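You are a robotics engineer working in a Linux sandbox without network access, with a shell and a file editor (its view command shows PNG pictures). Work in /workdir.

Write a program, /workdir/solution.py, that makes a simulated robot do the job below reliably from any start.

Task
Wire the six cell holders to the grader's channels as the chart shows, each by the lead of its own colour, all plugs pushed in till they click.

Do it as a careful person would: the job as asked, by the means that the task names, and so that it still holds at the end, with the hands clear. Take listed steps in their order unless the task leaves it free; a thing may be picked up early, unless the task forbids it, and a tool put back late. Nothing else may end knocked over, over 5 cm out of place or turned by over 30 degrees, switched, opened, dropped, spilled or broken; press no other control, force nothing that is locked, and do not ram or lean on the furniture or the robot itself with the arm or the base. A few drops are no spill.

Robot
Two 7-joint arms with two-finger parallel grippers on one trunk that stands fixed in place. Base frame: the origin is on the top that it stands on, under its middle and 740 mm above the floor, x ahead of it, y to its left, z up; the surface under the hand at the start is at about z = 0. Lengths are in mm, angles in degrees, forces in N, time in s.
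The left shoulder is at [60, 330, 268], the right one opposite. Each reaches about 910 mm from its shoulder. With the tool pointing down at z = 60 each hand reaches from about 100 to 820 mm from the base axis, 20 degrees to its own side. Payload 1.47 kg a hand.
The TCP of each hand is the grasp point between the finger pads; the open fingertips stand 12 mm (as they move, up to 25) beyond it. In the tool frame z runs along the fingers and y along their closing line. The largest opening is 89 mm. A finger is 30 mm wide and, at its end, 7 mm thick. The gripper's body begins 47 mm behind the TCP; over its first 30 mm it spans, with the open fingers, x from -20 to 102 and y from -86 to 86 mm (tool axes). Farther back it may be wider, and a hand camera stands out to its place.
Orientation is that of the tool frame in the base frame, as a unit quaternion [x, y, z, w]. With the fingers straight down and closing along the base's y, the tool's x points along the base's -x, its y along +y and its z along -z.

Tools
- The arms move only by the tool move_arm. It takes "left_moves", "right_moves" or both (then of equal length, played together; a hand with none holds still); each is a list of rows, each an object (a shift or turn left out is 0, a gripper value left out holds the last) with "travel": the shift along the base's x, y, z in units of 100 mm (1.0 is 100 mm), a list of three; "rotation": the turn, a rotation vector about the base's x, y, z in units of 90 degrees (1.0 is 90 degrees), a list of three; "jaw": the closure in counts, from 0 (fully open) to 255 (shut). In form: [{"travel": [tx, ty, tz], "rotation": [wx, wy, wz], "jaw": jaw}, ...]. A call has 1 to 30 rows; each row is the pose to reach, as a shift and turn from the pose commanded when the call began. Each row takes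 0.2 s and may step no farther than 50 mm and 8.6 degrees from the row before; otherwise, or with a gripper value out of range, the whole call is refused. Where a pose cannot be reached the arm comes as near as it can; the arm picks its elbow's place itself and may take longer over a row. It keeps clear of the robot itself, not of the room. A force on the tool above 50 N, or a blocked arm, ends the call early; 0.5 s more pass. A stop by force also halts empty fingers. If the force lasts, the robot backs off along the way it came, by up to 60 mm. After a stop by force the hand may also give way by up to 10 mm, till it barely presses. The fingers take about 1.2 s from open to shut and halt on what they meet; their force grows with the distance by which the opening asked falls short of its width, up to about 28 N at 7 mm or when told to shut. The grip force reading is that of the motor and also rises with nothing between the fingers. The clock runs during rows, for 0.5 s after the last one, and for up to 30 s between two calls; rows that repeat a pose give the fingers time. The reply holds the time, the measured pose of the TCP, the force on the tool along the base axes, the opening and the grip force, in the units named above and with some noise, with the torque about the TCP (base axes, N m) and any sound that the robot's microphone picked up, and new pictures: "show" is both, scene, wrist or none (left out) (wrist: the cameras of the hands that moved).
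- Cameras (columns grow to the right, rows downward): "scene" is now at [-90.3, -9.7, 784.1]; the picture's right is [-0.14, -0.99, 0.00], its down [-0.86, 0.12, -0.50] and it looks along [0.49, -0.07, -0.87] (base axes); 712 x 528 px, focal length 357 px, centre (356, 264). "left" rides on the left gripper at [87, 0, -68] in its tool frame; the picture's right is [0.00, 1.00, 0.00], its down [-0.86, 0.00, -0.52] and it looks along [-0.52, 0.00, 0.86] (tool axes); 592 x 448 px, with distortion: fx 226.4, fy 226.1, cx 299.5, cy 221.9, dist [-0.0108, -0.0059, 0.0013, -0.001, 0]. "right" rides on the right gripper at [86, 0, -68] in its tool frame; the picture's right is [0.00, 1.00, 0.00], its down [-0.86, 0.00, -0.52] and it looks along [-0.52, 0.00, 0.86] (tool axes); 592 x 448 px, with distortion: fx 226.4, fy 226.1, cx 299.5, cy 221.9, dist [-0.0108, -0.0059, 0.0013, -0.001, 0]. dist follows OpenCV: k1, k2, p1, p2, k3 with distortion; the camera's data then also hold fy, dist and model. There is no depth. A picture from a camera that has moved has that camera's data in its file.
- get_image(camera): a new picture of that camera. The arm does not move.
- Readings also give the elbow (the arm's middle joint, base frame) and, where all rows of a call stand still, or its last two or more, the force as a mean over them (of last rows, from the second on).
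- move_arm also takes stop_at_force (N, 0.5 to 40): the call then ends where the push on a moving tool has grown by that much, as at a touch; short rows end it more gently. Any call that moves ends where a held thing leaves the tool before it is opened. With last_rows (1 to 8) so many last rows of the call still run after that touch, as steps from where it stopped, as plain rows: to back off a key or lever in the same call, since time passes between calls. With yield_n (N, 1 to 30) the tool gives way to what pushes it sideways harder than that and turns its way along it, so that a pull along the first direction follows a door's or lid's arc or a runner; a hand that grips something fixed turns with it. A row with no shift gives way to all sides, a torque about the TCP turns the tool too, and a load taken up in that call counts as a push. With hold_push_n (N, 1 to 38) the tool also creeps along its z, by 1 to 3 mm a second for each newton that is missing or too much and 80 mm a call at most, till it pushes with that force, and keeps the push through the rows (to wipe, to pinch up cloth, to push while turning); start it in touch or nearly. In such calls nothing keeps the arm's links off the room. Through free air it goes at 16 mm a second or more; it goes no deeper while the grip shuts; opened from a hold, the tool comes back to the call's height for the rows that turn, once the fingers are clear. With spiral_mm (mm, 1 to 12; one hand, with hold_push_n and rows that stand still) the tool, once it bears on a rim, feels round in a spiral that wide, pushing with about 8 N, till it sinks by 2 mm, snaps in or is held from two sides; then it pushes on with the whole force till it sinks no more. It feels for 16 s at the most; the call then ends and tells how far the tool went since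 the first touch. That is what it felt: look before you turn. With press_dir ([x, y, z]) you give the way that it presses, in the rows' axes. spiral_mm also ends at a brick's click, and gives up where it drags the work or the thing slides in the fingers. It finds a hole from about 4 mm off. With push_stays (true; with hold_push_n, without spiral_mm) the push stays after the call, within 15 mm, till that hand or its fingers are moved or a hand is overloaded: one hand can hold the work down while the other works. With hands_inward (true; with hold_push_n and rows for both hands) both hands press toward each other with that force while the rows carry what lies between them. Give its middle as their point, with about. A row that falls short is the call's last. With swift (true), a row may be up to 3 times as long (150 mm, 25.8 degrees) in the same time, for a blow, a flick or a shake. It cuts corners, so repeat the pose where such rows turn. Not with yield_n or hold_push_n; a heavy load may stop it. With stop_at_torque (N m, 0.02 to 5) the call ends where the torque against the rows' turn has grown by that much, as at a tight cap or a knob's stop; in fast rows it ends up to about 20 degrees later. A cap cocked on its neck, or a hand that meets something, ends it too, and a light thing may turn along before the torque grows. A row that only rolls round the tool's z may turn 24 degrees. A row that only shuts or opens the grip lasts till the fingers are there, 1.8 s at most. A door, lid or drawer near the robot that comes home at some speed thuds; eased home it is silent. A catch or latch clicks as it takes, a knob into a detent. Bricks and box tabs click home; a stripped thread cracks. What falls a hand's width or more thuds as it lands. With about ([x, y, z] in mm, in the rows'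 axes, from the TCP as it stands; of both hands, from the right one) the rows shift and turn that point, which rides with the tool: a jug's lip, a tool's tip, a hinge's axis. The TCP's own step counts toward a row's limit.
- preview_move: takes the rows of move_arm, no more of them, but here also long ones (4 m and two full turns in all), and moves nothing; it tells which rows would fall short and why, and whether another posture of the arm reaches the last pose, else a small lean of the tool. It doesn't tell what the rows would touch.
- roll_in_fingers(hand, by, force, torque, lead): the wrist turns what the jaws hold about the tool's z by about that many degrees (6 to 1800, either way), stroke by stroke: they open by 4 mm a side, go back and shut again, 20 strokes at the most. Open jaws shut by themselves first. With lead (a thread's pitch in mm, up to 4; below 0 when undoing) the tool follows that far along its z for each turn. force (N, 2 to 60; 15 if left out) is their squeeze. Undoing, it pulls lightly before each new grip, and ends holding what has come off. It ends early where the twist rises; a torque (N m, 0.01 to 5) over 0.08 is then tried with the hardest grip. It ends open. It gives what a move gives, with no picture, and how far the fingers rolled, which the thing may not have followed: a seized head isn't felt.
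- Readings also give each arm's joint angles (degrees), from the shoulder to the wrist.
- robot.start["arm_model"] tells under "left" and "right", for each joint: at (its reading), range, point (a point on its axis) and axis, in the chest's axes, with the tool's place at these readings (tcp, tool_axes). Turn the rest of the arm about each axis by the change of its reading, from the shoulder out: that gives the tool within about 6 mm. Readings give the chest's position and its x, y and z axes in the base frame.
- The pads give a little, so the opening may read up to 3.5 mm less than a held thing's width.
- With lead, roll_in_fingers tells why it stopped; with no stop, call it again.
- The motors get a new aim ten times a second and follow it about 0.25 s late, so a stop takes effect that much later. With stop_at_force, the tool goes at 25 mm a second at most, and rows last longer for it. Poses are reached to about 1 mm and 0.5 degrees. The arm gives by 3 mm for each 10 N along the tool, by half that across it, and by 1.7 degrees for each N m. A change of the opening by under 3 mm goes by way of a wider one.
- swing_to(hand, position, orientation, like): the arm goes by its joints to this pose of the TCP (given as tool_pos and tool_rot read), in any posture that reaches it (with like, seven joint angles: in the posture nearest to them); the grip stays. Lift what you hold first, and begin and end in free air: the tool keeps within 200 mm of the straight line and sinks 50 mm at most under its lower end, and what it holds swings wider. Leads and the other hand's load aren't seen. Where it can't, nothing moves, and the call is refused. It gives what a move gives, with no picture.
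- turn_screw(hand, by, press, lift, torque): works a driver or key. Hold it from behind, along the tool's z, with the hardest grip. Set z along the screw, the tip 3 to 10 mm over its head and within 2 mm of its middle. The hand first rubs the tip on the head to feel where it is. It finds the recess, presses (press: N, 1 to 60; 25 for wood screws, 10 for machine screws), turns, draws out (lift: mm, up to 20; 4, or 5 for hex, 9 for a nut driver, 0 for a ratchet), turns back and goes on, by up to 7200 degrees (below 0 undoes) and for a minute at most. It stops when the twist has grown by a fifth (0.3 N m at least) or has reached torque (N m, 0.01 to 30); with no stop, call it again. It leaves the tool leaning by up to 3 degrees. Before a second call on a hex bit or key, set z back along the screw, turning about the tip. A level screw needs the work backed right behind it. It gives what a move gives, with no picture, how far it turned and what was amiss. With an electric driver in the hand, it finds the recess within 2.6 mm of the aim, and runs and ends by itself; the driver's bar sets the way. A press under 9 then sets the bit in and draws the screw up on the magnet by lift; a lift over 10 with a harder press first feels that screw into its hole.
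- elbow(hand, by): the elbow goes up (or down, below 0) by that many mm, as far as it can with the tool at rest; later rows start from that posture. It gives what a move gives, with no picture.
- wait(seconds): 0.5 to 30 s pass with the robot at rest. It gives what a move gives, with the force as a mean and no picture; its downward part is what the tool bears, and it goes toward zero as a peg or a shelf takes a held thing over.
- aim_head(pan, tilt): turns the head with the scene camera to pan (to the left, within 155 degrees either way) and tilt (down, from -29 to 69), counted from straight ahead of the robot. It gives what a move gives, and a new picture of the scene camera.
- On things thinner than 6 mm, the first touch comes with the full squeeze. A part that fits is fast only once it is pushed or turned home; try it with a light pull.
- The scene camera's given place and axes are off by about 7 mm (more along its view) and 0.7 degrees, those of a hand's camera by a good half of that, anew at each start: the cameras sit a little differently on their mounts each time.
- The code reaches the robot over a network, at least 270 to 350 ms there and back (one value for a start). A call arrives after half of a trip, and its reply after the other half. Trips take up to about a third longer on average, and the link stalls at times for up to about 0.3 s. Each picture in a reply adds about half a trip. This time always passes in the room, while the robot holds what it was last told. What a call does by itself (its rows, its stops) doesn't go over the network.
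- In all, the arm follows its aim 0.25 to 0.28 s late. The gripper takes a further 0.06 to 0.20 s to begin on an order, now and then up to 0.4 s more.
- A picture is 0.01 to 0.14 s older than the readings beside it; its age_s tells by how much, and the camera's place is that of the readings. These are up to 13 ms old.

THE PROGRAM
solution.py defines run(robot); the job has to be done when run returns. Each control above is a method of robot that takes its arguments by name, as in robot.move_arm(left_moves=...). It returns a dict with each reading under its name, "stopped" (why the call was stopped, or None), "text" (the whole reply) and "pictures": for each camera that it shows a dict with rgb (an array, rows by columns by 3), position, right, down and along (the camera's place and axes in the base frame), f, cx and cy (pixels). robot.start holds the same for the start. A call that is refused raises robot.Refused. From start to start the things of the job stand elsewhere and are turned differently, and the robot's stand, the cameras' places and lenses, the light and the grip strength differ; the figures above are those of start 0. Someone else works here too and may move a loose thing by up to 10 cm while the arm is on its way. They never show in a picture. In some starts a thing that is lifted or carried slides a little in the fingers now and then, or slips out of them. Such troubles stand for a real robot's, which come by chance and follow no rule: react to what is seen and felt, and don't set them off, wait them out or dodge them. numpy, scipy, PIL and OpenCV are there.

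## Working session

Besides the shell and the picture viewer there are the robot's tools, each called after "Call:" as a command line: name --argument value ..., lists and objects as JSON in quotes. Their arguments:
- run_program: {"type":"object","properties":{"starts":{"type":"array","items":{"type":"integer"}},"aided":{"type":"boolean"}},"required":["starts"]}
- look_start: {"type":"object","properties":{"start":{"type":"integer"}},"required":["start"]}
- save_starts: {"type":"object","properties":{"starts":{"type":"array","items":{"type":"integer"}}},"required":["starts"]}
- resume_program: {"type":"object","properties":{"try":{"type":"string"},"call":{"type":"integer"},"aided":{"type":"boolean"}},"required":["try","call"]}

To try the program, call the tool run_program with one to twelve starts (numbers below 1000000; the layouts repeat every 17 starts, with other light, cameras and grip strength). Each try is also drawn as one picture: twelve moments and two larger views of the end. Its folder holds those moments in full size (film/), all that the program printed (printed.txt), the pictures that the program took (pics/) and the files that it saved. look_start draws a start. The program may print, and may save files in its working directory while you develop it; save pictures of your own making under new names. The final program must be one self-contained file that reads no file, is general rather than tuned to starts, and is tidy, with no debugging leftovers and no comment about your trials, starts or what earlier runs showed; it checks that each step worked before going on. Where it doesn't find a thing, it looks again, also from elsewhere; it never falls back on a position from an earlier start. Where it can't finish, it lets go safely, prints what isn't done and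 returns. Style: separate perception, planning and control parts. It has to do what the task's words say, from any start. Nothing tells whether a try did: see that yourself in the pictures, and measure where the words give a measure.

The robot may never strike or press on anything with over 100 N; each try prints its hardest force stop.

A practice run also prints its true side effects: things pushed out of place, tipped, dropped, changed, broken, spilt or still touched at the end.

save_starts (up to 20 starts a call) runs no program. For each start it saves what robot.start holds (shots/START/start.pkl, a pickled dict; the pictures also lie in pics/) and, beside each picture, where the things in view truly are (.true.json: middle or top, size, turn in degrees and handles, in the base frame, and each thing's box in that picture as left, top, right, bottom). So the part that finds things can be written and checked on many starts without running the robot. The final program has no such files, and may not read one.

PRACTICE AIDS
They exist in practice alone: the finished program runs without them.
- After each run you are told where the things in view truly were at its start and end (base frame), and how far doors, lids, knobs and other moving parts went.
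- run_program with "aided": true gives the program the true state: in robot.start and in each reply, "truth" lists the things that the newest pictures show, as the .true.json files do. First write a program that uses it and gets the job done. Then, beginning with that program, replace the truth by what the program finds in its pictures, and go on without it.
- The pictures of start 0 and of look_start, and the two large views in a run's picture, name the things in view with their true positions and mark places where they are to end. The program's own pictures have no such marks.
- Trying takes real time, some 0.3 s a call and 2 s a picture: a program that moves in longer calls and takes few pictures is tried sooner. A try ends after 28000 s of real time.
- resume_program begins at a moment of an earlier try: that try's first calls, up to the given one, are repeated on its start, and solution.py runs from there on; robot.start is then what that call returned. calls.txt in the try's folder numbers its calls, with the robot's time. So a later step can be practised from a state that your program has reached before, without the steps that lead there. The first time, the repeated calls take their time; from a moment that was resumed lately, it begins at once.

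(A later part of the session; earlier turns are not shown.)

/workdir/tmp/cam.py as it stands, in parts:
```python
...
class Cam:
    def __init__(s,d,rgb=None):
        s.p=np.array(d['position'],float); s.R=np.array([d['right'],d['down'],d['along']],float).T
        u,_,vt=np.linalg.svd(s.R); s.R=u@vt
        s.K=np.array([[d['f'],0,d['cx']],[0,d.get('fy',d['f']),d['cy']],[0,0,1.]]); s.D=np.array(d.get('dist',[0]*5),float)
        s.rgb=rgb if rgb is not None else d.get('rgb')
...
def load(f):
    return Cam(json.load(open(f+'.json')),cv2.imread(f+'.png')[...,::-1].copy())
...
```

```bash
mkdir -p /workdir/src; cd /workdir; cat > src/a_model.py <<'E'
"""Wire six cell holders to the channels of a cell grader, as its chart shows.

The parts: what is known of the things and the hands, perception, planning, control, the job.
Lengths are in mm, angles in degrees, forces in N; places are in the base frame unless named
otherwise.
"""
from dataclasses import dataclass, field
from functools import cached_property
from itertools import product

import cv2
import numpy as np
from scipy.optimize import least_squares, linear_sum_assignment
from scipy.spatial.transform import Rotation

# ======================================================================================
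# The things and the hands
# ======================================================================================

UP = np.array([0.0, 0.0, 1.0])

# The colour of each lead as a multiple of the bench top's (red, green, blue).
TINTS = {
    "red": (1.33, 0.52, 0.60),
    "yellow": (1.58, 1.45, 0.57),
    "green": (0.57, 1.12, 0.88),
    "blue": (0.55, 0.87, 1.85),
    "purple": (0.86, 0.58, 1.62),
    "white": (1.60, 1.68, 2.10),
}
COLOURS = tuple(TINTS)

# The rail's frame: origin in the middle of its row of sockets, x into them, y left, z up.
SOCKET_HEIGHT = 36.0
SOCKET_Y = np.array([318, 249, 180, 107.5, 64.5, 21.5, -21.5, -64.5, -107.5, -180, -249, -318])
HOLDERS = (0, 1, 2, 9, 10, 11)
CHANNELS = (3, 4, 5, 6, 7, 8)
RAIL_BOXES = (
    ((0, -138, -36), (105, 138, 45)),  # grader
    ((-1, -348, -36), (102, 348, 21)),  # holders
    ((-3, -382, -36), (110, 382, -30)),  # base plate
    ((110, -200, -36), (260, 200, 320)),  # chart and its stand
)
CHART_FOOT = np.array([155.0, 0.0, 49.0])
CHART_LEAN = 21.0

# A plug's frame: origin in the middle of its square body, x toward the pin.
BODY_HALF = np.array([14.0, 6.5, 6.5])
BODY_ROUNDING = 1.2
PIN_TIP, PIN_RADIUS = 24.0, 2.75
BOOT_END, BOOT_RADII = -24.0, (4.5, 3.0)
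CABLE_RADIUS = 2.0

FULL_OPENING = 89.0
FINGERS_DOWN = np.diag([-1.0, 1.0, -1.0])


def turn(axis, degrees):
    return Rotation.from_euler(axis, degrees, degrees=True).as_matrix()


def wrapped(degrees):
    return (degrees + 180.0) % 360.0 - 180.0


def direction(heading):
    return turn("z", heading)[:, 0]


def corners(low, high):
    return np.array(list(product(*zip(low, high))), float)


def ring(x, radius, count=12):
    angles = np.linspace(0, 2 * np.pi, count, endpoint=False)
    return np.c_[np.full(count, x), radius * np.cos(angles), radius * np.sin(angles)]


@dataclass(frozen=True)
class Frame:
    origin: np.ndarray
    axes: np.ndarray

    def to_base(self, points):
        return self.origin + np.asarray(points, float) @ self.axes.T

    def to_local(self, points):
        return (np.asarray(points, float) - self.origin) @ self.axes

    def carrying(self, inner):
        return Frame(self.to_base(inner.origin), self.axes @ inner.axes)

    def holding(self, outer):
        return Frame(self.to_local(outer.origin), self.axes.T @ outer.axes)

    @property
    def heading(self):
        return float(np.degrees(np.arctan2(self.axes[1, 0], self.axes[0, 0])))


def level_frame(origin, heading):
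    return Frame(np.asarray(origin, float), turn("z", heading))


@dataclass
class Rail:
    """The grader and the holders on their base plate."""

    frame: Frame
    holder_colours: dict
    offsets: np.ndarray = field(default_factory=lambda: np.zeros((len(SOCKET_Y), 3)))

    def socket(self, index):
        place = np.array([0.0, SOCKET_Y[index], 0.0]) + self.offsets[index]
        return Frame(self.frame.to_base(place), self.frame.axes)

    def seated_plug(self, index):
        return Frame(self.socket(index).to_base([-BODY_HALF[0], 0, 0]), self.frame.axes)

    @property
    def bench_z(self):
        return self.frame.origin[2] - SOCKET_HEIGHT

    def solids(self):
        return [self.frame.to_base(corners(*box)) for box in RAIL_BOXES]


def fingertip_depth(opening):
    """How far the fingertips stand beyond the TCP; the fingers swing on links."""
    return 25.0 - (opening / 2 - 7.0) ** 2 / 110.0


def hand_parts(opening):
    """The corners of the hand's convex parts in the tool frame."""
    pad, tip = opening / 2, fingertip_depth(opening)
    link = min(pad + 52, 86.0)
    finger = [
        corners((-15, pad, tip - 10), (15, pad + 7, tip)),
        corners((-15, pad, tip - 43), (15, pad + 14, tip - 10)),
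        np.r_[corners((-17, pad, tip - 50), (17, pad + 16, tip - 40)),
              corners((-15, 10, -56), (15, 30, -54))],
        np.r_[corners((-9, pad + 5, tip - 52), (9, pad + 15, tip - 42)),
              corners((-9, link - 12, -52 - pad / 2), (9, link, -38 - pad / 2))],
    ]
    return finger + [part * [1, -1, 1] for part in finger] + [
        np.r_[corners((-21, -54, -49), (21, 54, -47)), corners((-38, -54, -150), (38, 54, -110))],
        corners((-58, -17, -123), (-33, 17, -80)),
    ]


CAMERA_HOUSING = corners((73, -17, -102), (112, 17, -62))

E
cat > src/b_perception.py <<'E'

# ======================================================================================
# Perception
# ======================================================================================


def ramp(values, low, high):
    return np.clip((values - low) / (high - low), 0.0, 1.0)


def plane_grid(origin, across, down, size, step):
    """Rows by columns of points on a plane."""
    columns, rows = np.meshgrid(np.arange(0, size[0] + step / 2, step),
                                np.arange(0, size[1] + step / 2, step))
    return origin + columns[..., None] * np.asarray(across) + rows[..., None] * np.asarray(down)


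class View:
    """A picture with its camera, and what each pixel's colour tells."""

    def __init__(self, picture, mount=None, solids=()):
        """mount corrects the camera's place (mm) and turn (degrees); solids hide the bench."""
        self.picture = picture
        self.rgb = picture["rgb"]
        self.solids = solids
        given = np.array([picture["right"], picture["down"], picture["along"]], float).T
        self.frame = Frame(np.array(picture["position"], float),
                           Rotation.from_matrix(given).as_matrix())
        if mount is not None:
            twist = Rotation.from_rotvec(mount[3:], degrees=True).as_matrix()
            self.frame = self.frame.carrying(Frame(mount[:3], twist))
        self.focal = np.array([picture["f"], picture.get("fy", picture["f"])])
        self.centre = np.array([picture["cx"], picture["cy"]])
        self.distortion = np.array(picture.get("dist", np.zeros(5)), float)

    def project(self, points):
        """Pixels of points; those far outside the field of view land well off the picture."""
        local = self.frame.to_local(points)
        flat = local[..., :2] / np.maximum(local[..., 2:], 1.0)
        x, y = flat[..., 0], flat[..., 1]
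        squared = np.minimum(x * x + y * y, 3.0)
        k1, k2, p1, p2, k3 = self.distortion
        gain = 1 + squared * (k1 + squared * (k2 + squared * k3))
        xc, yc = np.clip(x, -2, 2), np.clip(y, -2, 2)
        bent = np.stack([x * gain + 2 * p1 * xc * yc + p2 * (squared + 2 * xc * xc),
                         y * gain + p1 * (squared + 2 * yc * yc) + 2 * p2 * xc * yc], -1)
        return bent * self.focal + self.centre

    def pixels_per_mm(self, point):
        return self.focal[0] / max(self.frame.to_local(point)[2], 1.0)

    def sample(self, image, points):
        """The image's values at the points, 0 off the picture."""
        points = np.asarray(points, float)
        pixels = np.clip(self.project(points).reshape(-1, 2), -9, 9999).astype(np.float32)
        count, width = len(pixels), 1024
        pixels = np.pad(pixels, ((0, -count % width), (0, 0))).reshape(-1, width, 2)
        values = cv2.remap(image, pixels, None, cv2.INTER_LINEAR)
        return values.reshape((-1,) + image.shape[2:])[:count].reshape(
            points.shape[:-1] + image.shape[2:])

    @cached_property
    def open(self):
        """1 where no known solid stands in the way."""
        mask = np.ones(self.rgb.shape[:2], np.uint8)
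        for solid in self.solids:
            points = edge_points(solid)
            points = points[self.frame.to_local(points)[:, 2] > 5]
            if len(points) > 2:
                pixels = np.clip(self.project(points), -5000, 5000).round().astype(np.int32)
                cv2.fillConvexPoly(mask, cv2.convexHull(pixels), 0)
        return cv2.erode(mask, np.ones((3, 3))).astype(np.float32)

    @cached_property
    def brightness(self):
        return self.rgb.max(2).astype(np.float32)

    @cached_property
    def relative(self):
        """The picture as a multiple of the bench top's colour."""
        bench = plane_grid([440, 380, 0], [0, -1, 0], [-1, 0, 0], (800, 320), 5)
        rgb = self.rgb.astype(np.float32)
        seen = self.sample(rgb, bench)[self.sample(self.open, bench) > 0.99]
        if len(seen) < 100:
            seen = rgb[self.open > 0]
        return rgb / np.maximum(np.median(seen, 0), 1).astype(np.float32)

    @cached_property
    def colours(self):
        """For each lead colour, how much of each pixel it fills (0 to 1)."""
        relative = self.relative
        chroma = (relative - relative.mean(2, keepdims=True)) / (
            relative.mean(2, keepdims=True) + 0.1)
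        tints = np.array([TINTS[name] for name in COLOURS[:-1]], np.float32)
        hues = (tints - tints.mean(1, keepdims=True)) / (tints.mean(1, keepdims=True) + 0.1)
        lengths = np.linalg.norm(hues, axis=1)
        along = chroma @ (hues / lengths[:, None]).T
        nearest = along.argmax(2)
        maps = {name: ramp(along[..., i] / lengths[i], 0.32, 0.72) * (nearest == i)
                for i, name in enumerate(COLOURS[:-1])}
        maps["white"] = ramp((relative / np.float32(TINTS["white"])).min(2), 0.55, 0.80)
        return {name: image.astype(np.float32) for name, image in maps.items()}

    @cached_property
    def any_colour(self):
        return np.max(list(self.colours.values()), 0)

    @cached_property
    def dark(self):
        """How much of each pixel is black plastic."""
        return (ramp(self.relative.max(2), 0.85, 0.50) * (1 - self.any_colour)).astype(np.float32)


def edge_points(solid, steps=5):
    """Points on the lines between all corners of a convex solid."""
    first, second = np.triu_indices(len(solid), 1)
    shares = np.linspace(0, 1, steps)[:, None, None]
    return (solid[first] * (1 - shares) + solid[second] * shares).reshape(-1, 3)


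# ---- the rail and the chart ----------------------------------------------------------


def find_rail(view):
    """The rail by the lids of its six holders, or None."""
    step, lid_middle = 4.0, 50.0
    shifts = np.round(-SOCKET_Y[list(HOLDERS)] / step).astype(int)
    best = (0.0,)
    for heading in np.arange(-40, 41, 2.0):
        around = level_frame([500, 0, SOCKET_HEIGHT + 21], heading)
        grid = around.to_base(plane_grid([300, 700, 0], [0, -1, 0], [-1, 0, 0], (1400, 600), step))
        lids = np.array([cv2.blur(view.sample(view.colours[name], grid), (13, 25))
                         for name in COLOURS])
        slots = np.array([np.roll(lids, -shift, 2) for shift in shifts])
        score = slots.max(0).sum(0) + slots.max(1).sum(0)
        row, column = np.unravel_index(score.argmax(), score.shape)
        if score[row, column] > best[0]:
            best = (score[row, column], heading, grid[row, column], slots[:, :, row, column])
    if len(best) == 1:
        return None
    _, heading, middle, fills = best
    slots, names = linear_sum_assignment(-fills)
    if np.sort(fills[slots, names])[0] < 0.3:
        return None
    origin = np.r_[(middle - lid_middle * direction(heading))[:2], SOCKET_HEIGHT]
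    return Rail(level_frame(origin, heading),
                {HOLDERS[slot]: COLOURS[name] for slot, name in zip(slots, names)})


def read_chart(view, rail):
    """The colours of the chart's rows from the top down, or None."""
    step, swatch = 2.0, (21, 9)
    down = -turn("y", CHART_LEAN) @ UP
    top = CHART_FOOT - 300 * down + [0, 200, 0]
    grid = rail.frame.to_base(plane_grid(top, [0, -1, 0], down, (400, 330), step))
    places = {}
    for name in COLOURS[:-1]:
        fill = cv2.blur(view.sample(view.colours[name], grid), swatch)
        fill = cv2.GaussianBlur(fill, (0, 0), 2)
        if fill.max() < 0.6:
            return None
        places[name] = np.array(np.unravel_index(fill.argmax(), fill.shape), float)
    order = sorted(places, key=lambda name: places[name][0])
    spots = np.array([places[name] for name in order])
    gaps = np.diff(spots[:, 0])
    rows = np.r_[0, np.cumsum(np.round(gaps / np.median(gaps)))].astype(int)
    slope, start = np.polyfit(rows, spots, 1)
    if len(set(rows)) < 5 or rows[-1] > 5 or np.abs(spots - start - np.outer(rows, slope)).max() > 4:
        return None
    if rows[-1] == 5:
        white_row = min(set(range(6)) - set(rows))
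    else:
        grey = view.sample(view.brightness, grid)
        white_row = max((-1, 5), key=lambda row: empty_box_match(grey, start + row * slope))
    return [name for _, name in sorted(zip(np.r_[rows, white_row], order + ["white"]))]


def empty_box_match(grey, middle):
    """How well an outlined, blank swatch shows near a place of the flattened chart."""
    box = np.ones((19, 35), np.float32)
    cv2.rectangle(box, (3, 2), (31, 16), 0, 1)
    patch = cv2.getRectSubPix(grey, (43, 25), (float(middle[1]), float(middle[0])))
    return cv2.matchTemplate(patch, cv2.GaussianBlur(box, (0, 0), 1), cv2.TM_CCOEFF_NORMED).max()


# ---- sockets, and the hand cameras' true places ---------------------------------------


def snap_rail(view, rail):
    """Shift and turn a roughly known rail onto the dark discs of the grader's sockets."""
    discs = np.c_[np.zeros(6), SOCKET_Y[list(CHANNELS)], np.zeros(6)][:, None]
    inside, outside = discs + ring(0, 7.0, 8), discs + ring(0, 13.0, 8)
    shifts = np.array(list(product(np.arange(-30, 31, 2.0), np.arange(-26, 27, 2.0), [0.0])))
    best = (0.0, None)
    for twist in np.arange(-4, 4.1, 1.0):
        frame = level_frame(rail.frame.origin, rail.frame.heading + twist)
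        dark, light = (view.sample(view.brightness, frame.to_base(part + shifts[:, None, None]))
                       for part in (inside, outside))
        score = (light.min(2) / (dark.max(2) + light.min(2) + 1) - 0.5).clip(0).mean(1)
        if score.max() > best[0]:
            best = (score.max(), Frame(frame.to_base(shifts[score.argmax()]), frame.axes))
    return Rail(best[1], rail.holder_colours) if best[0] > 0.08 else None


def sight_socket(view, rail, index, reach):
    """The pixel of a socket's middle, looked for within reach of where it should be, or None."""
    step = 0.25
    radius = 10.0 if index in CHANNELS else 3.3
    half = round((radius + 3) / step)
    span = half + round(reach / step)
    socket = rail.socket(index)
    grid = socket.to_base(plane_grid([0, span * step, span * step], [0, -1, 0], [0, 0, -1],
                                     (2 * span * step,) * 2, step))
    rim = socket.to_base(ring(0, radius + 4))
    if view.sample(view.open, rim).min() < 0.99 or view.pixels_per_mm(socket.origin) * radius < 2.2:
        return None
    axis = np.arange(-half, half + 1) * step
    disc = ramp(np.hypot(*np.meshgrid(axis, axis)), radius - step, radius + step)
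    disc = cv2.GaussianBlur(disc.astype(np.float32), (0, 0), 0.5 / step)
    score = cv2.matchTemplate(view.sample(view.brightness, grid), disc, cv2.TM_CCOEFF_NORMED)
    row, column = np.unravel_index(score.argmax(), score.shape)
    if score.max() < 0.85 or min(row, column) == 0 or max(row, column) == len(score) - 1:
        return None
    fine = [(a - c) / (2 * (a - 2 * b + c)) for a, b, c in
            (score[row, column - 1:column + 2], score[row - 1:row + 2, column])]
    offset = (np.array([column, row]) + fine + half - span) * step
    return view.project(socket.to_base([0, -offset[0], -offset[1]]))


def calibrate(shots, rail):
    """Fit the rail and the hand cameras' mounts to the sockets that the shots show.

    shots holds (side, picture, solids). Returns the rail, the mounts by side and the number of
    sightings by side that agree with the fit.
    """
    sides = sorted({side for side, _, _ in shots})
    count = len(SOCKET_Y)
    rough = rail.frame

    def unpack(values):
        frame = level_frame(rough.origin + values[:3], rough.heading + values[3])
        offsets = values[4:4 + 3 * count].reshape(count, 3)
        return (Rail(frame, rail.holder_colours, offsets),
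                dict(zip(sides, values[4 + 3 * count:].reshape(-1, 6))))

    spread = np.r_[50, 50, 20, 10, np.full(3 * count, 0.5), [6, 6, 6, 1, 1, 1] * len(sides)]
    values = np.zeros(len(spread))
    for reach in (11.0, 5.0, 2.5):
        fitted, mounts = unpack(values)
        sightings = []
        for side, picture, solids in shots:
            view = View(picture, mounts[side], solids)
            seen = {i: sight_socket(view, fitted, i, reach)
                    for i in (CHANNELS if reach > 5 else range(count))}
            seen = {i: pixel for i, pixel in seen.items() if pixel is not None}
            if seen:
                sightings.append((side, picture, list(seen), np.array(list(seen.values()))))
        if not sightings:
            return rail, mounts, dict.fromkeys(sides, 0)

        def misses(trial):
            fitted, mounts = unpack(trial)
            places = np.array([fitted.socket(i).origin for i in range(count)])
            return [View(picture, mounts[side]).project(places[seen]) - pixels
                    for side, picture, seen, pixels in sightings]

        values = least_squares(
            lambda trial: np.r_[np.concatenate(misses(trial)).ravel() / 0.25, trial / spread],
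            values, loss="soft_l1", x_scale=spread, max_nfev=40).x
    agreeing = dict.fromkeys(sides, 0)
    for (side, *_), miss in zip(sightings, misses(values)):
        agreeing[side] += int((np.linalg.norm(miss, axis=1) < 0.8).sum())
    return *unpack(values), agreeing

E
cat > tmp/t9.py <<'E'
import pickle,time,sys,json
exec(open('src/a_model.py').read()+open('src/b_perception.py').read())
np.set_printoptions(precision=1,suppress=True,linewidth=200)
for s in range(34):
    d=pickle.load(open(f'shots/{s}/start.pkl','rb'))
    v=View(d['pictures']['scene']); t=time.time()
    r=find_rail(v)
    if r is None: print(s,None); continue
    pl=[t_['centre'] for t_ in json.load(open(f'shots/{s}/pics/000_scene.true.json'))['things'] if 'plug' in t_['name']]
    print(s,r.frame.origin,r.frame.heading,''.join(c[0] for c in r.holder_colours.values()),read_chart(v,r),np.sort(-r.frame.to_local(pl)[:,0])[:3],round(time.time()-t,2))
E
python3 tmp/t9.py
```

```text
0 [419.1 -38.5  36. ] -4.0 rwbygp ['white', 'red', 'yellow', 'blue', 'green', 'purple'] [-4.  36.  59.7] 0.76
1 [430.9 -99.4  36. ] -4.0 rwbygp ['white', 'red', 'yellow', 'blue', 'green', 'purple'] [20.1 58.6 58.9] 0.79
2 [422.6 -46.7  36. ] -4.0 rwbygp None [15.6 16.2 51.4] 0.76
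3 [410.  -53.9  36. ] -4.0 rwbygp None [ 2.1  6.6 41.8] 0.76
4 [ 374.8 -155.6   36. ] -4.0 rwbygp ['white', 'red', 'yellow', 'blue', 'green', 'purple'] [ 0.3 39.7 75.7] 0.78
5 [422.3 -50.7  36. ] -4.0 rwbygp ['white', 'red', 'yellow', 'blue', 'green', 'purple'] [ 8.4 20.9 47.8] 0.76
6 [409.7 -57.8  36. ] -4.0 rwbygp None [ 2.5 42.5 60.7] 0.76
7 [ 364.8 -147.4   36. ] -2.0 rwbygp ['white', 'red', 'yellow', 'blue', 'green', 'purple'] [ 4.8 30.6 45.4] 0.76
8 [400.1 -52.5  36. ] -2.0 rwbygp ['white', 'red', 'yellow', 'blue', 'green', 'purple'] [ 3.6 11.2 42.7] 0.76
9 [422.  -54.7  36. ] -4.0 rwbygp ['white', 'red', 'yellow', 'blue', 'green', 'purple'] [ 9.9 23.4 45.9] 0.72
10 [417.4  -6.3  36. ] -4.0 rwbygp None [ 2.  41.5 43.1] 0.74
11 [434.9 -99.7  36. ] -4.0 rwbygp None [29.3 35.5 62.9] 0.71
12 [406.  -53.6  36. ] -4.0 rwbygp ['white', 'red', 'yellow', 'blue', 'green', 'purple'] [ 1.1 39.3 57.3] 0.74
13 [ 430.3 -107.4   36. ] -4.0 rwbygp ['white', 'red', 'yellow', 'blue', 'green', 'purple'] [19.9 21.6 58.6] 0.76
14 [367.1 -95.   36. ] -4.0 rwbygp ['white', 'red', 'yellow', 'blue', 'green', 'purple'] [-2.2 11.7 21. ] 0.77
15 [434.  -55.5  36. ] -4.0 rwbygp ['white', 'red', 'yellow', 'blue', 'green', 'purple'] [16.4 32.1 52.3] 0.78
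16 [406.9 -41.6  36. ] -4.0 rwbygp ['white', 'red', 'yellow', 'blue', 'green', 'purple'] [-8.3 -0.1 31.8] 0.75
17 [414.9 -42.2  36. ] -4.0 rwbygp None [-8.  32.  55.7] 0.76
18 [ 442.6 -104.2   36. ] -4.0 rwbygp ['white', 'red', 'yellow', 'blue', 'green', 'purple'] [31.1 70.6 70.9] 0.84
19 [426. -55.  36.] -4.0 rwbygp None [19.6 20.2 55.4] 0.78
20 [421.7 -58.7  36. ] -4.0 rwbygp ['white', 'red', 'yellow', 'blue', 'green', 'purple'] [14.1 18.6 53.8] 0.76
21 [ 386. -160.   36.] 0.0 rwbygp ['white', 'red', 'yellow', 'blue', 'green', 'purple'] [19. 58. 87.] 0.76
22 [406. -56.  36.] 0.0 rwbygp None [-8. 15. 31.] 0.74
23 [430.3 -51.3  36. ] -4.0 rwbygp ['white', 'red', 'yellow', 'blue', 'green', 'purple'] [22.5 62.5 80.7] 0.81
24 [ 359.7 -142.6   36. ] -4.0 rwbygp ['white', 'red', 'yellow', 'blue', 'green', 'purple'] [-2.6 29.1 37.6] 0.78
25 [431.1 -39.3  36. ] -4.0 rwbygp ['white', 'red', 'yellow', 'blue', 'green', 'purple'] [31.2 41.2 70.3] 0.83
26 [418.  -54.4  36. ] -4.0 rwbygp None [ 5.9 19.4 42.9] 0.78
27 [429.9   0.9  36. ] -4.0 rwbygp ['white', 'red', 'yellow', 'blue', 'green', 'purple'] [14.  53.5 55.1] 0.78
28 [435.2 -95.7  36. ] -4.0 rwbygp ['white', 'red', 'yellow', 'blue', 'green', 'purple'] [29.3 35.5 62.9] 0.78
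29 [426.5 -47.   36. ] -4.0 rwbygp ['white', 'red', 'yellow', 'blue', 'green', 'purple'] [21.1 59.3 77.3] 0.78
30 [427.5 -91.2  36. ] -4.0 rwbygp ['white', 'red', 'yellow', 'blue', 'green', 'purple'] [15.9 17.6 54.6] 0.8
31 [370.8 -99.2  36. ] -4.0 rwbygp None [ 1.8 15.7 25. ] 0.79
32 [426. -55.  36.] -4.0 rwbygp None [ 8.4 24.1 44.3] 0.78
33 [426.5 -47.   36. ] -4.0 rwbygp ['white', 'red', 'yellow', 'blue', 'green', 'purple'] [11.7 19.9 51.8] 0.82
```

```bash
cd /workdir; python3 - <<'E'
s=open('src/b_perception.py').read()
s=s.replace('''    """The rail by the lids of its six holders, or None."""
    step, lid_middle = 4.0, 50.0
''','''    """The rail by the coloured patches that its holders' lids and fronts make, or None."""
    step, patch, patch_middle = 4.0, (15, 35), 33.0
''').replace("(13, 25))","patch)").replace("lid_middle * direction","patch_middle * direction")
open('src/b_perception.py','w').write(s)
E
python3 tmp/t9.py
```

```text
0 [443. -44.  36.] 0.0 rwbygp ['white', 'red', 'yellow', 'blue', 'green', 'purple'] [27. 67. 85.] 0.82
1 [ 455. -104.   36.] 0.0 rwbygp ['white', 'red', 'yellow', 'blue', 'green', 'purple'] [53. 83. 91.] 0.74
2 [447. -52.  36.] 0.0 rwbygp None [36. 47. 74.] 0.74
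3 None
4 [ 399. -160.   36.] 0.0 rwbygp ['white', 'red', 'yellow', 'blue', 'green', 'purple'] [ 32.  71. 100.] 0.77
5 [447. -56.  36.] 0.0 rwbygp ['white', 'red', 'yellow', 'blue', 'green', 'purple'] [33. 56. 72.] 0.73
6 None
7 [ 391. -152.   36.] 0.0 rwbygp ['white', 'red', 'yellow', 'blue', 'green', 'purple'] [33. 53. 74.] 0.79
8 [423. -52.  36.] 0.0 rwbygp ['white', 'red', 'yellow', 'blue', 'green', 'purple'] [29. 34. 68.] 0.85
9 [447. -60.  36.] 0.0 rwbygp ['white', 'red', 'yellow', 'blue', 'green', 'purple'] [37. 45. 74.] 0.77
10 None
11 [ 455. -104.   36.] 0.0 rwbygp None [48. 64. 83.] 0.77
12 [431. -60.  36.] 0.0 rwbygp ['white', 'red', 'yellow', 'blue', 'green', 'purple'] [33. 71. 83.] 0.79
13 [ 455. -116.   36.] 0.0 rwbygp ['white', 'red', 'yellow', 'blue', 'green', 'purple'] [38. 50. 78.] 0.85
14 [ 391. -100.   36.] 0.0 rwbygp ['white', 'red', 'yellow', 'blue', 'green', 'purple'] [22. 37. 42.] 0.75
15 [455. -60.  36.] 0.0 rwbygp ['white', 'red', 'yellow', 'blue', 'green', 'purple'] [47. 53. 78.] 0.76
16 None
17 [439. -48.  36.] 0.0 rwbygp None [23. 63. 81.] 0.71
18 [ 467. -108.   36.] 0.0 rwbygp ['white', 'red', 'yellow', 'blue', 'green', 'purple'] [ 64.  95. 103.] 0.74
19 [447. -60.  36.] 0.0 rwbygp None [36. 47. 74.] 0.7
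20 [443. -60.  36.] 0.0 rwbygp ['white', 'red', 'yellow', 'blue', 'green', 'purple'] [39. 41. 73.] 0.76
21 [ 395. -160.   36.] 0.0 rwbygp ['white', 'red', 'yellow', 'blue', 'green', 'purple'] [28. 67. 96.] 0.75
22 [447. -60.  36.] 0.0 rwbygp None [33. 56. 72.] 0.73
23 [455. -56.  36.] 0.0 rwbygp ['white', 'red', 'yellow', 'blue', 'green', 'purple'] [ 53.  93. 106.] 0.75
24 [ 383. -148.   36.] 0.0 rwbygp ['white', 'red', 'yellow', 'blue', 'green', 'purple'] [25. 45. 66.] 0.75
25 [459. -48.  36.] 0.0 rwbygp ['white', 'red', 'yellow', 'blue', 'green', 'purple'] [ 65.  70. 104.] 0.81
26 [440.9 -58.   36. ] -2.0 rwbygp None [30.  40.8 67.5] 0.74
27 [455.  -4.  36.] 0.0 rwbygp ['white', 'red', 'yellow', 'blue', 'green', 'purple'] [46. 80. 86.] 0.74
28 [ 459. -100.   36.] 0.0 rwbygp ['white', 'red', 'yellow', 'blue', 'green', 'purple'] [52. 68. 87.] 0.74
29 [451. -52.  36.] 0.0 rwbygp ['white', 'red', 'yellow', 'blue', 'green', 'purple'] [ 53.  91. 103.] 0.76
30 [ 451. -100.   36.] 0.0 rwbygp ['white', 'red', 'yellow', 'blue', 'green', 'purple'] [34. 46. 74.] 0.75
31 [ 395. -104.   36.] 0.0 rwbygp None [26. 41. 46.] 0.74
32 [451. -60.  36.] 0.0 rwbygp None [43. 49. 74.] 0.73
33 [447. -52.  36.] 0.0 rwbygp ['white', 'red', 'yellow', 'blue', 'green', 'purple'] [31. 36. 70.] 0.79
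```

```bash
cd /workdir; ls -la . src dev tmp runs; cat src/a_model.py
```

```text
.:
total 40
drwxr-xr-x  9 agent agent 4096 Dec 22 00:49 .
drwxr-xr-x 22 root  root  4096 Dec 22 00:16 ..
drwxr-xr-x  2 agent agent 4096 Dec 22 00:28 dev
drwxr-xr-x  2 agent agent 4096 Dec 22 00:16 pics
drwxr-xr-x  8 agent agent 4096 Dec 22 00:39 runs
drwxr-xr-x 36 agent agent 4096 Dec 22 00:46 shots
-rw-r--r--  1 agent agent 3865 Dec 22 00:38 solution.py
drwxr-xr-x  2 agent agent 4096 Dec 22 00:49 src
drwxr-xr-x  3 agent agent 4096 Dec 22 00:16 start0
drwxr-xr-x  2 agent agent 4096 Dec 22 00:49 tmp

dev:
total 12
drwxr-xr-x 2 agent agent 4096 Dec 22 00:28 .
drwxr-xr-x 9 agent agent 4096 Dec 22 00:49 ..
-rw-r--r-- 1 agent agent 1783 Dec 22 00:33 base.py

runs:
total 32
drwxr-xr-x 8 agent agent 4096 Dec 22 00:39 .
drwxr-xr-x 9 agent agent 4096 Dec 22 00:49 ..
drwxr-xr-x 3 agent agent 4096 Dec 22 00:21 002_start1
drwxr-xr-x 4 agent agent 4096 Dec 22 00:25 003_start0
drwxr-xr-x 4 agent agent 4096 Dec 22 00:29 004_start0
drwxr-xr-x 4 agent agent 4096 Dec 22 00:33 005_start0
drwxr-xr-x 4 agent agent 4096 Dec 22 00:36 006_start0
drwxr-xr-x 4 agent agent 4096 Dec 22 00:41 007_start0

src:
total 32
drwxr-xr-x 2 agent agent  4096 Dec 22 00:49 .
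drwxr-xr-x 9 agent agent  4096 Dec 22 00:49 ..
-rw-r--r-- 1 agent agent  4892 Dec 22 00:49 a_model.py
-rw-r--r-- 1 agent agent 13180 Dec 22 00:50 b_perception.py

tmp:
total 9296
drwxr-xr-x 2 agent agent    4096 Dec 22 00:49 .
drwxr-xr-x 9 agent agent    4096 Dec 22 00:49 ..
-rw-r--r-- 1 agent agent 2790877 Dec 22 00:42 a.png
-rw-r--r-- 1 agent agent  610615 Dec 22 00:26 b.png
-rw-r--r-- 1 agent agent    1773 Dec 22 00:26 cam.py
-rw-r--r-- 1 agent agent     543 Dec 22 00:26 grid.py
-rw-r--r-- 1 agent agent 2338347 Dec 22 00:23 m0.png
-rw-r--r-- 1 agent agent 2024391 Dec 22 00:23 m1.png
-rw-r--r-- 1 agent agent     516 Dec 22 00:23 mont.py
-rw-r--r-- 1 agent agent    1084 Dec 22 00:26 t1.py
-rw-r--r-- 1 agent agent     737 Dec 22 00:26 t2.py
-rw-r--r-- 1 agent agent    2317 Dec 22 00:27 t3.py
-rw-r--r-- 1 agent agent     912 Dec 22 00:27 t4.py
-rw-r--r-- 1 agent agent     990 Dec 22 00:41 t5.py
-rw-r--r-- 1 agent agent     944 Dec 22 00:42 t6.py
-rw-r--r-- 1 agent agent    1053 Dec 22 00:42 t7.py
-rw-r--r-- 1 agent agent    1198 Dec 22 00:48 t8.py
-rw-r--r-- 1 agent agent     637 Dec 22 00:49 t9.py
-rw-r--r-- 1 agent agent     781 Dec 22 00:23 tr.py
-rw-r--r-- 1 agent agent 1681570 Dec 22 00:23 z.png
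"""Wire six cell holders to the channels of a cell grader, as its chart shows.

The parts: what is known of the things and the hands, perception, planning, control, the job.
Lengths are in mm, angles in degrees, forces in N; places are in the base frame unless named
otherwise.
"""
from dataclasses import dataclass, field
from functools import cached_property
from itertools import product

import cv2
import numpy as np
from scipy.optimize import least_squares, linear_sum_assignment
from scipy.spatial.transform import Rotation

# ======================================================================================
# The things and the hands
# ======================================================================================

UP = np.array([0.0, 0.0, 1.0])

# The colour of each lead as a multiple of the bench top's (red, green, blue).
TINTS = {
    "red": (1.33, 0.52, 0.60),
    "yellow": (1.58, 1.45, 0.57),
    "green": (0.57, 1.12, 0.88),
    "blue": (0.55, 0.87, 1.85),
    "purple": (0.86, 0.58, 1.62),
    "white": (1.60, 1.68, 2.10),
}
COLOURS = tuple(TINTS)

# The rail's frame: origin in the middle of its row of sockets, x into them, y left, z up.
SOCKET_HEIGHT = 36.0
SOCKET_Y = np.array([318, 249, 180, 107.5, 64.5, 21.5, -21.5, -64.5, -107.5, -180, -249, -318])
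HOLDERS = (0, 1, 2, 9, 10, 11)
CHANNELS = (3, 4, 5, 6, 7, 8)
RAIL_BOXES = (
    ((0, -138, -36), (105, 138, 45)),  # grader
    ((-1, -348, -36), (102, 348, 21)),  # holders
    ((-3, -382, -36), (110, 382, -30)),  # base plate
    ((110, -200, -36), (260, 200, 320)),  # chart and its stand
)
CHART_FOOT = np.array([155.0, 0.0, 49.0])
CHART_LEAN = 21.0

# A plug's frame: origin in the middle of its square body, x toward the pin.
BODY_HALF = np.array([14.0, 6.5, 6.5])
BODY_ROUNDING = 1.2
PIN_TIP, PIN_RADIUS = 24.0, 2.75
BOOT_END, BOOT_RADII = -24.0, (4.5, 3.0)
CABLE_RADIUS = 2.0

FULL_OPENING = 89.0
FINGERS_DOWN = np.diag([-1.0, 1.0, -1.0])


def turn(axis, degrees):
    return Rotation.from_euler(axis, degrees, degrees=True).as_matrix()


def wrapped(degrees):
    return (degrees + 180.0) % 360.0 - 180.0


def direction(heading):
    return turn("z", heading)[:, 0]


def corners(low, high):
    return np.array(list(product(*zip(low, high))), float)


def ring(x, radius, count=12):
    angles = np.linspace(0, 2 * np.pi, count, endpoint=False)
    return np.c_[np.full(count, x), radius * np.cos(angles), radius * np.sin(angles)]


@dataclass(frozen=True)
class Frame:
    origin: np.ndarray
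    axes: np.ndarray

    def to_base(self, points):
        return self.origin + np.asarray(points, float) @ self.axes.T

    def to_local(self, points):
        return (np.asarray(points, float) - self.origin) @ self.axes

    def carrying(self, inner):
        return Frame(self.to_base(inner.origin), self.axes @ inner.axes)

    def holding(self, outer):
        return Frame(self.to_local(outer.origin), self.axes.T @ outer.axes)

    @property
    def heading(self):
        return float(np.degrees(np.arctan2(self.axes[1, 0], self.axes[0, 0])))


def level_frame(origin, heading):
    return Frame(np.asarray(origin, float), turn("z", heading))


@dataclass
class Rail:
    """The grader and the holders on their base plate."""

    frame: Frame
    holder_colours: dict
    offsets: np.ndarray = field(default_factory=lambda: np.zeros((len(SOCKET_Y), 3)))

    def socket(self, index):
        place = np.array([0.0, SOCKET_Y[index], 0.0]) + self.offsets[index]
        return Frame(self.frame.to_base(place), self.frame.axes)

    def seated_plug(self, index):
        return Frame(self.socket(index).to_base([-BODY_HALF[0], 0, 0]), self.frame.axes)

    @property
    def bench_z(self):
        return self.frame.origin[2] - SOCKET_HEIGHT

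    def solids(self):
        return [self.frame.to_base(corners(*box)) for box in RAIL_BOXES]


def fingertip_depth(opening):
    """How far the fingertips stand beyond the TCP; the fingers swing on links."""
    return 25.0 - (opening / 2 - 7.0) ** 2 / 110.0


def hand_parts(opening):
    """The corners of the hand's convex parts in the tool frame."""
    pad, tip = opening / 2, fingertip_depth(opening)
    link = min(pad + 52, 86.0)
    finger = [
        corners((-15, pad, tip - 10), (15, pad + 7, tip)),
        corners((-15, pad, tip - 43), (15, pad + 14, tip - 10)),
        np.r_[corners((-17, pad, tip - 50), (17, pad + 16, tip - 40)),
              corners((-15, 10, -56), (15, 30, -54))],
        np.r_[corners((-9, pad + 5, tip - 52), (9, pad + 15, tip - 42)),
              corners((-9, link - 12, -52 - pad / 2), (9, link, -38 - pad / 2))],
    ]
    return finger + [part * [1, -1, 1] for part in finger] + [
        np.r_[corners((-21, -54, -49), (21, 54, -47)), corners((-38, -54, -150), (38, 54, -110))],
        corners((-58, -17, -123), (-33, 17, -80)),
    ]


CAMERA_HOUSING = corners((73, -17, -102), (112, 17, -62))
```

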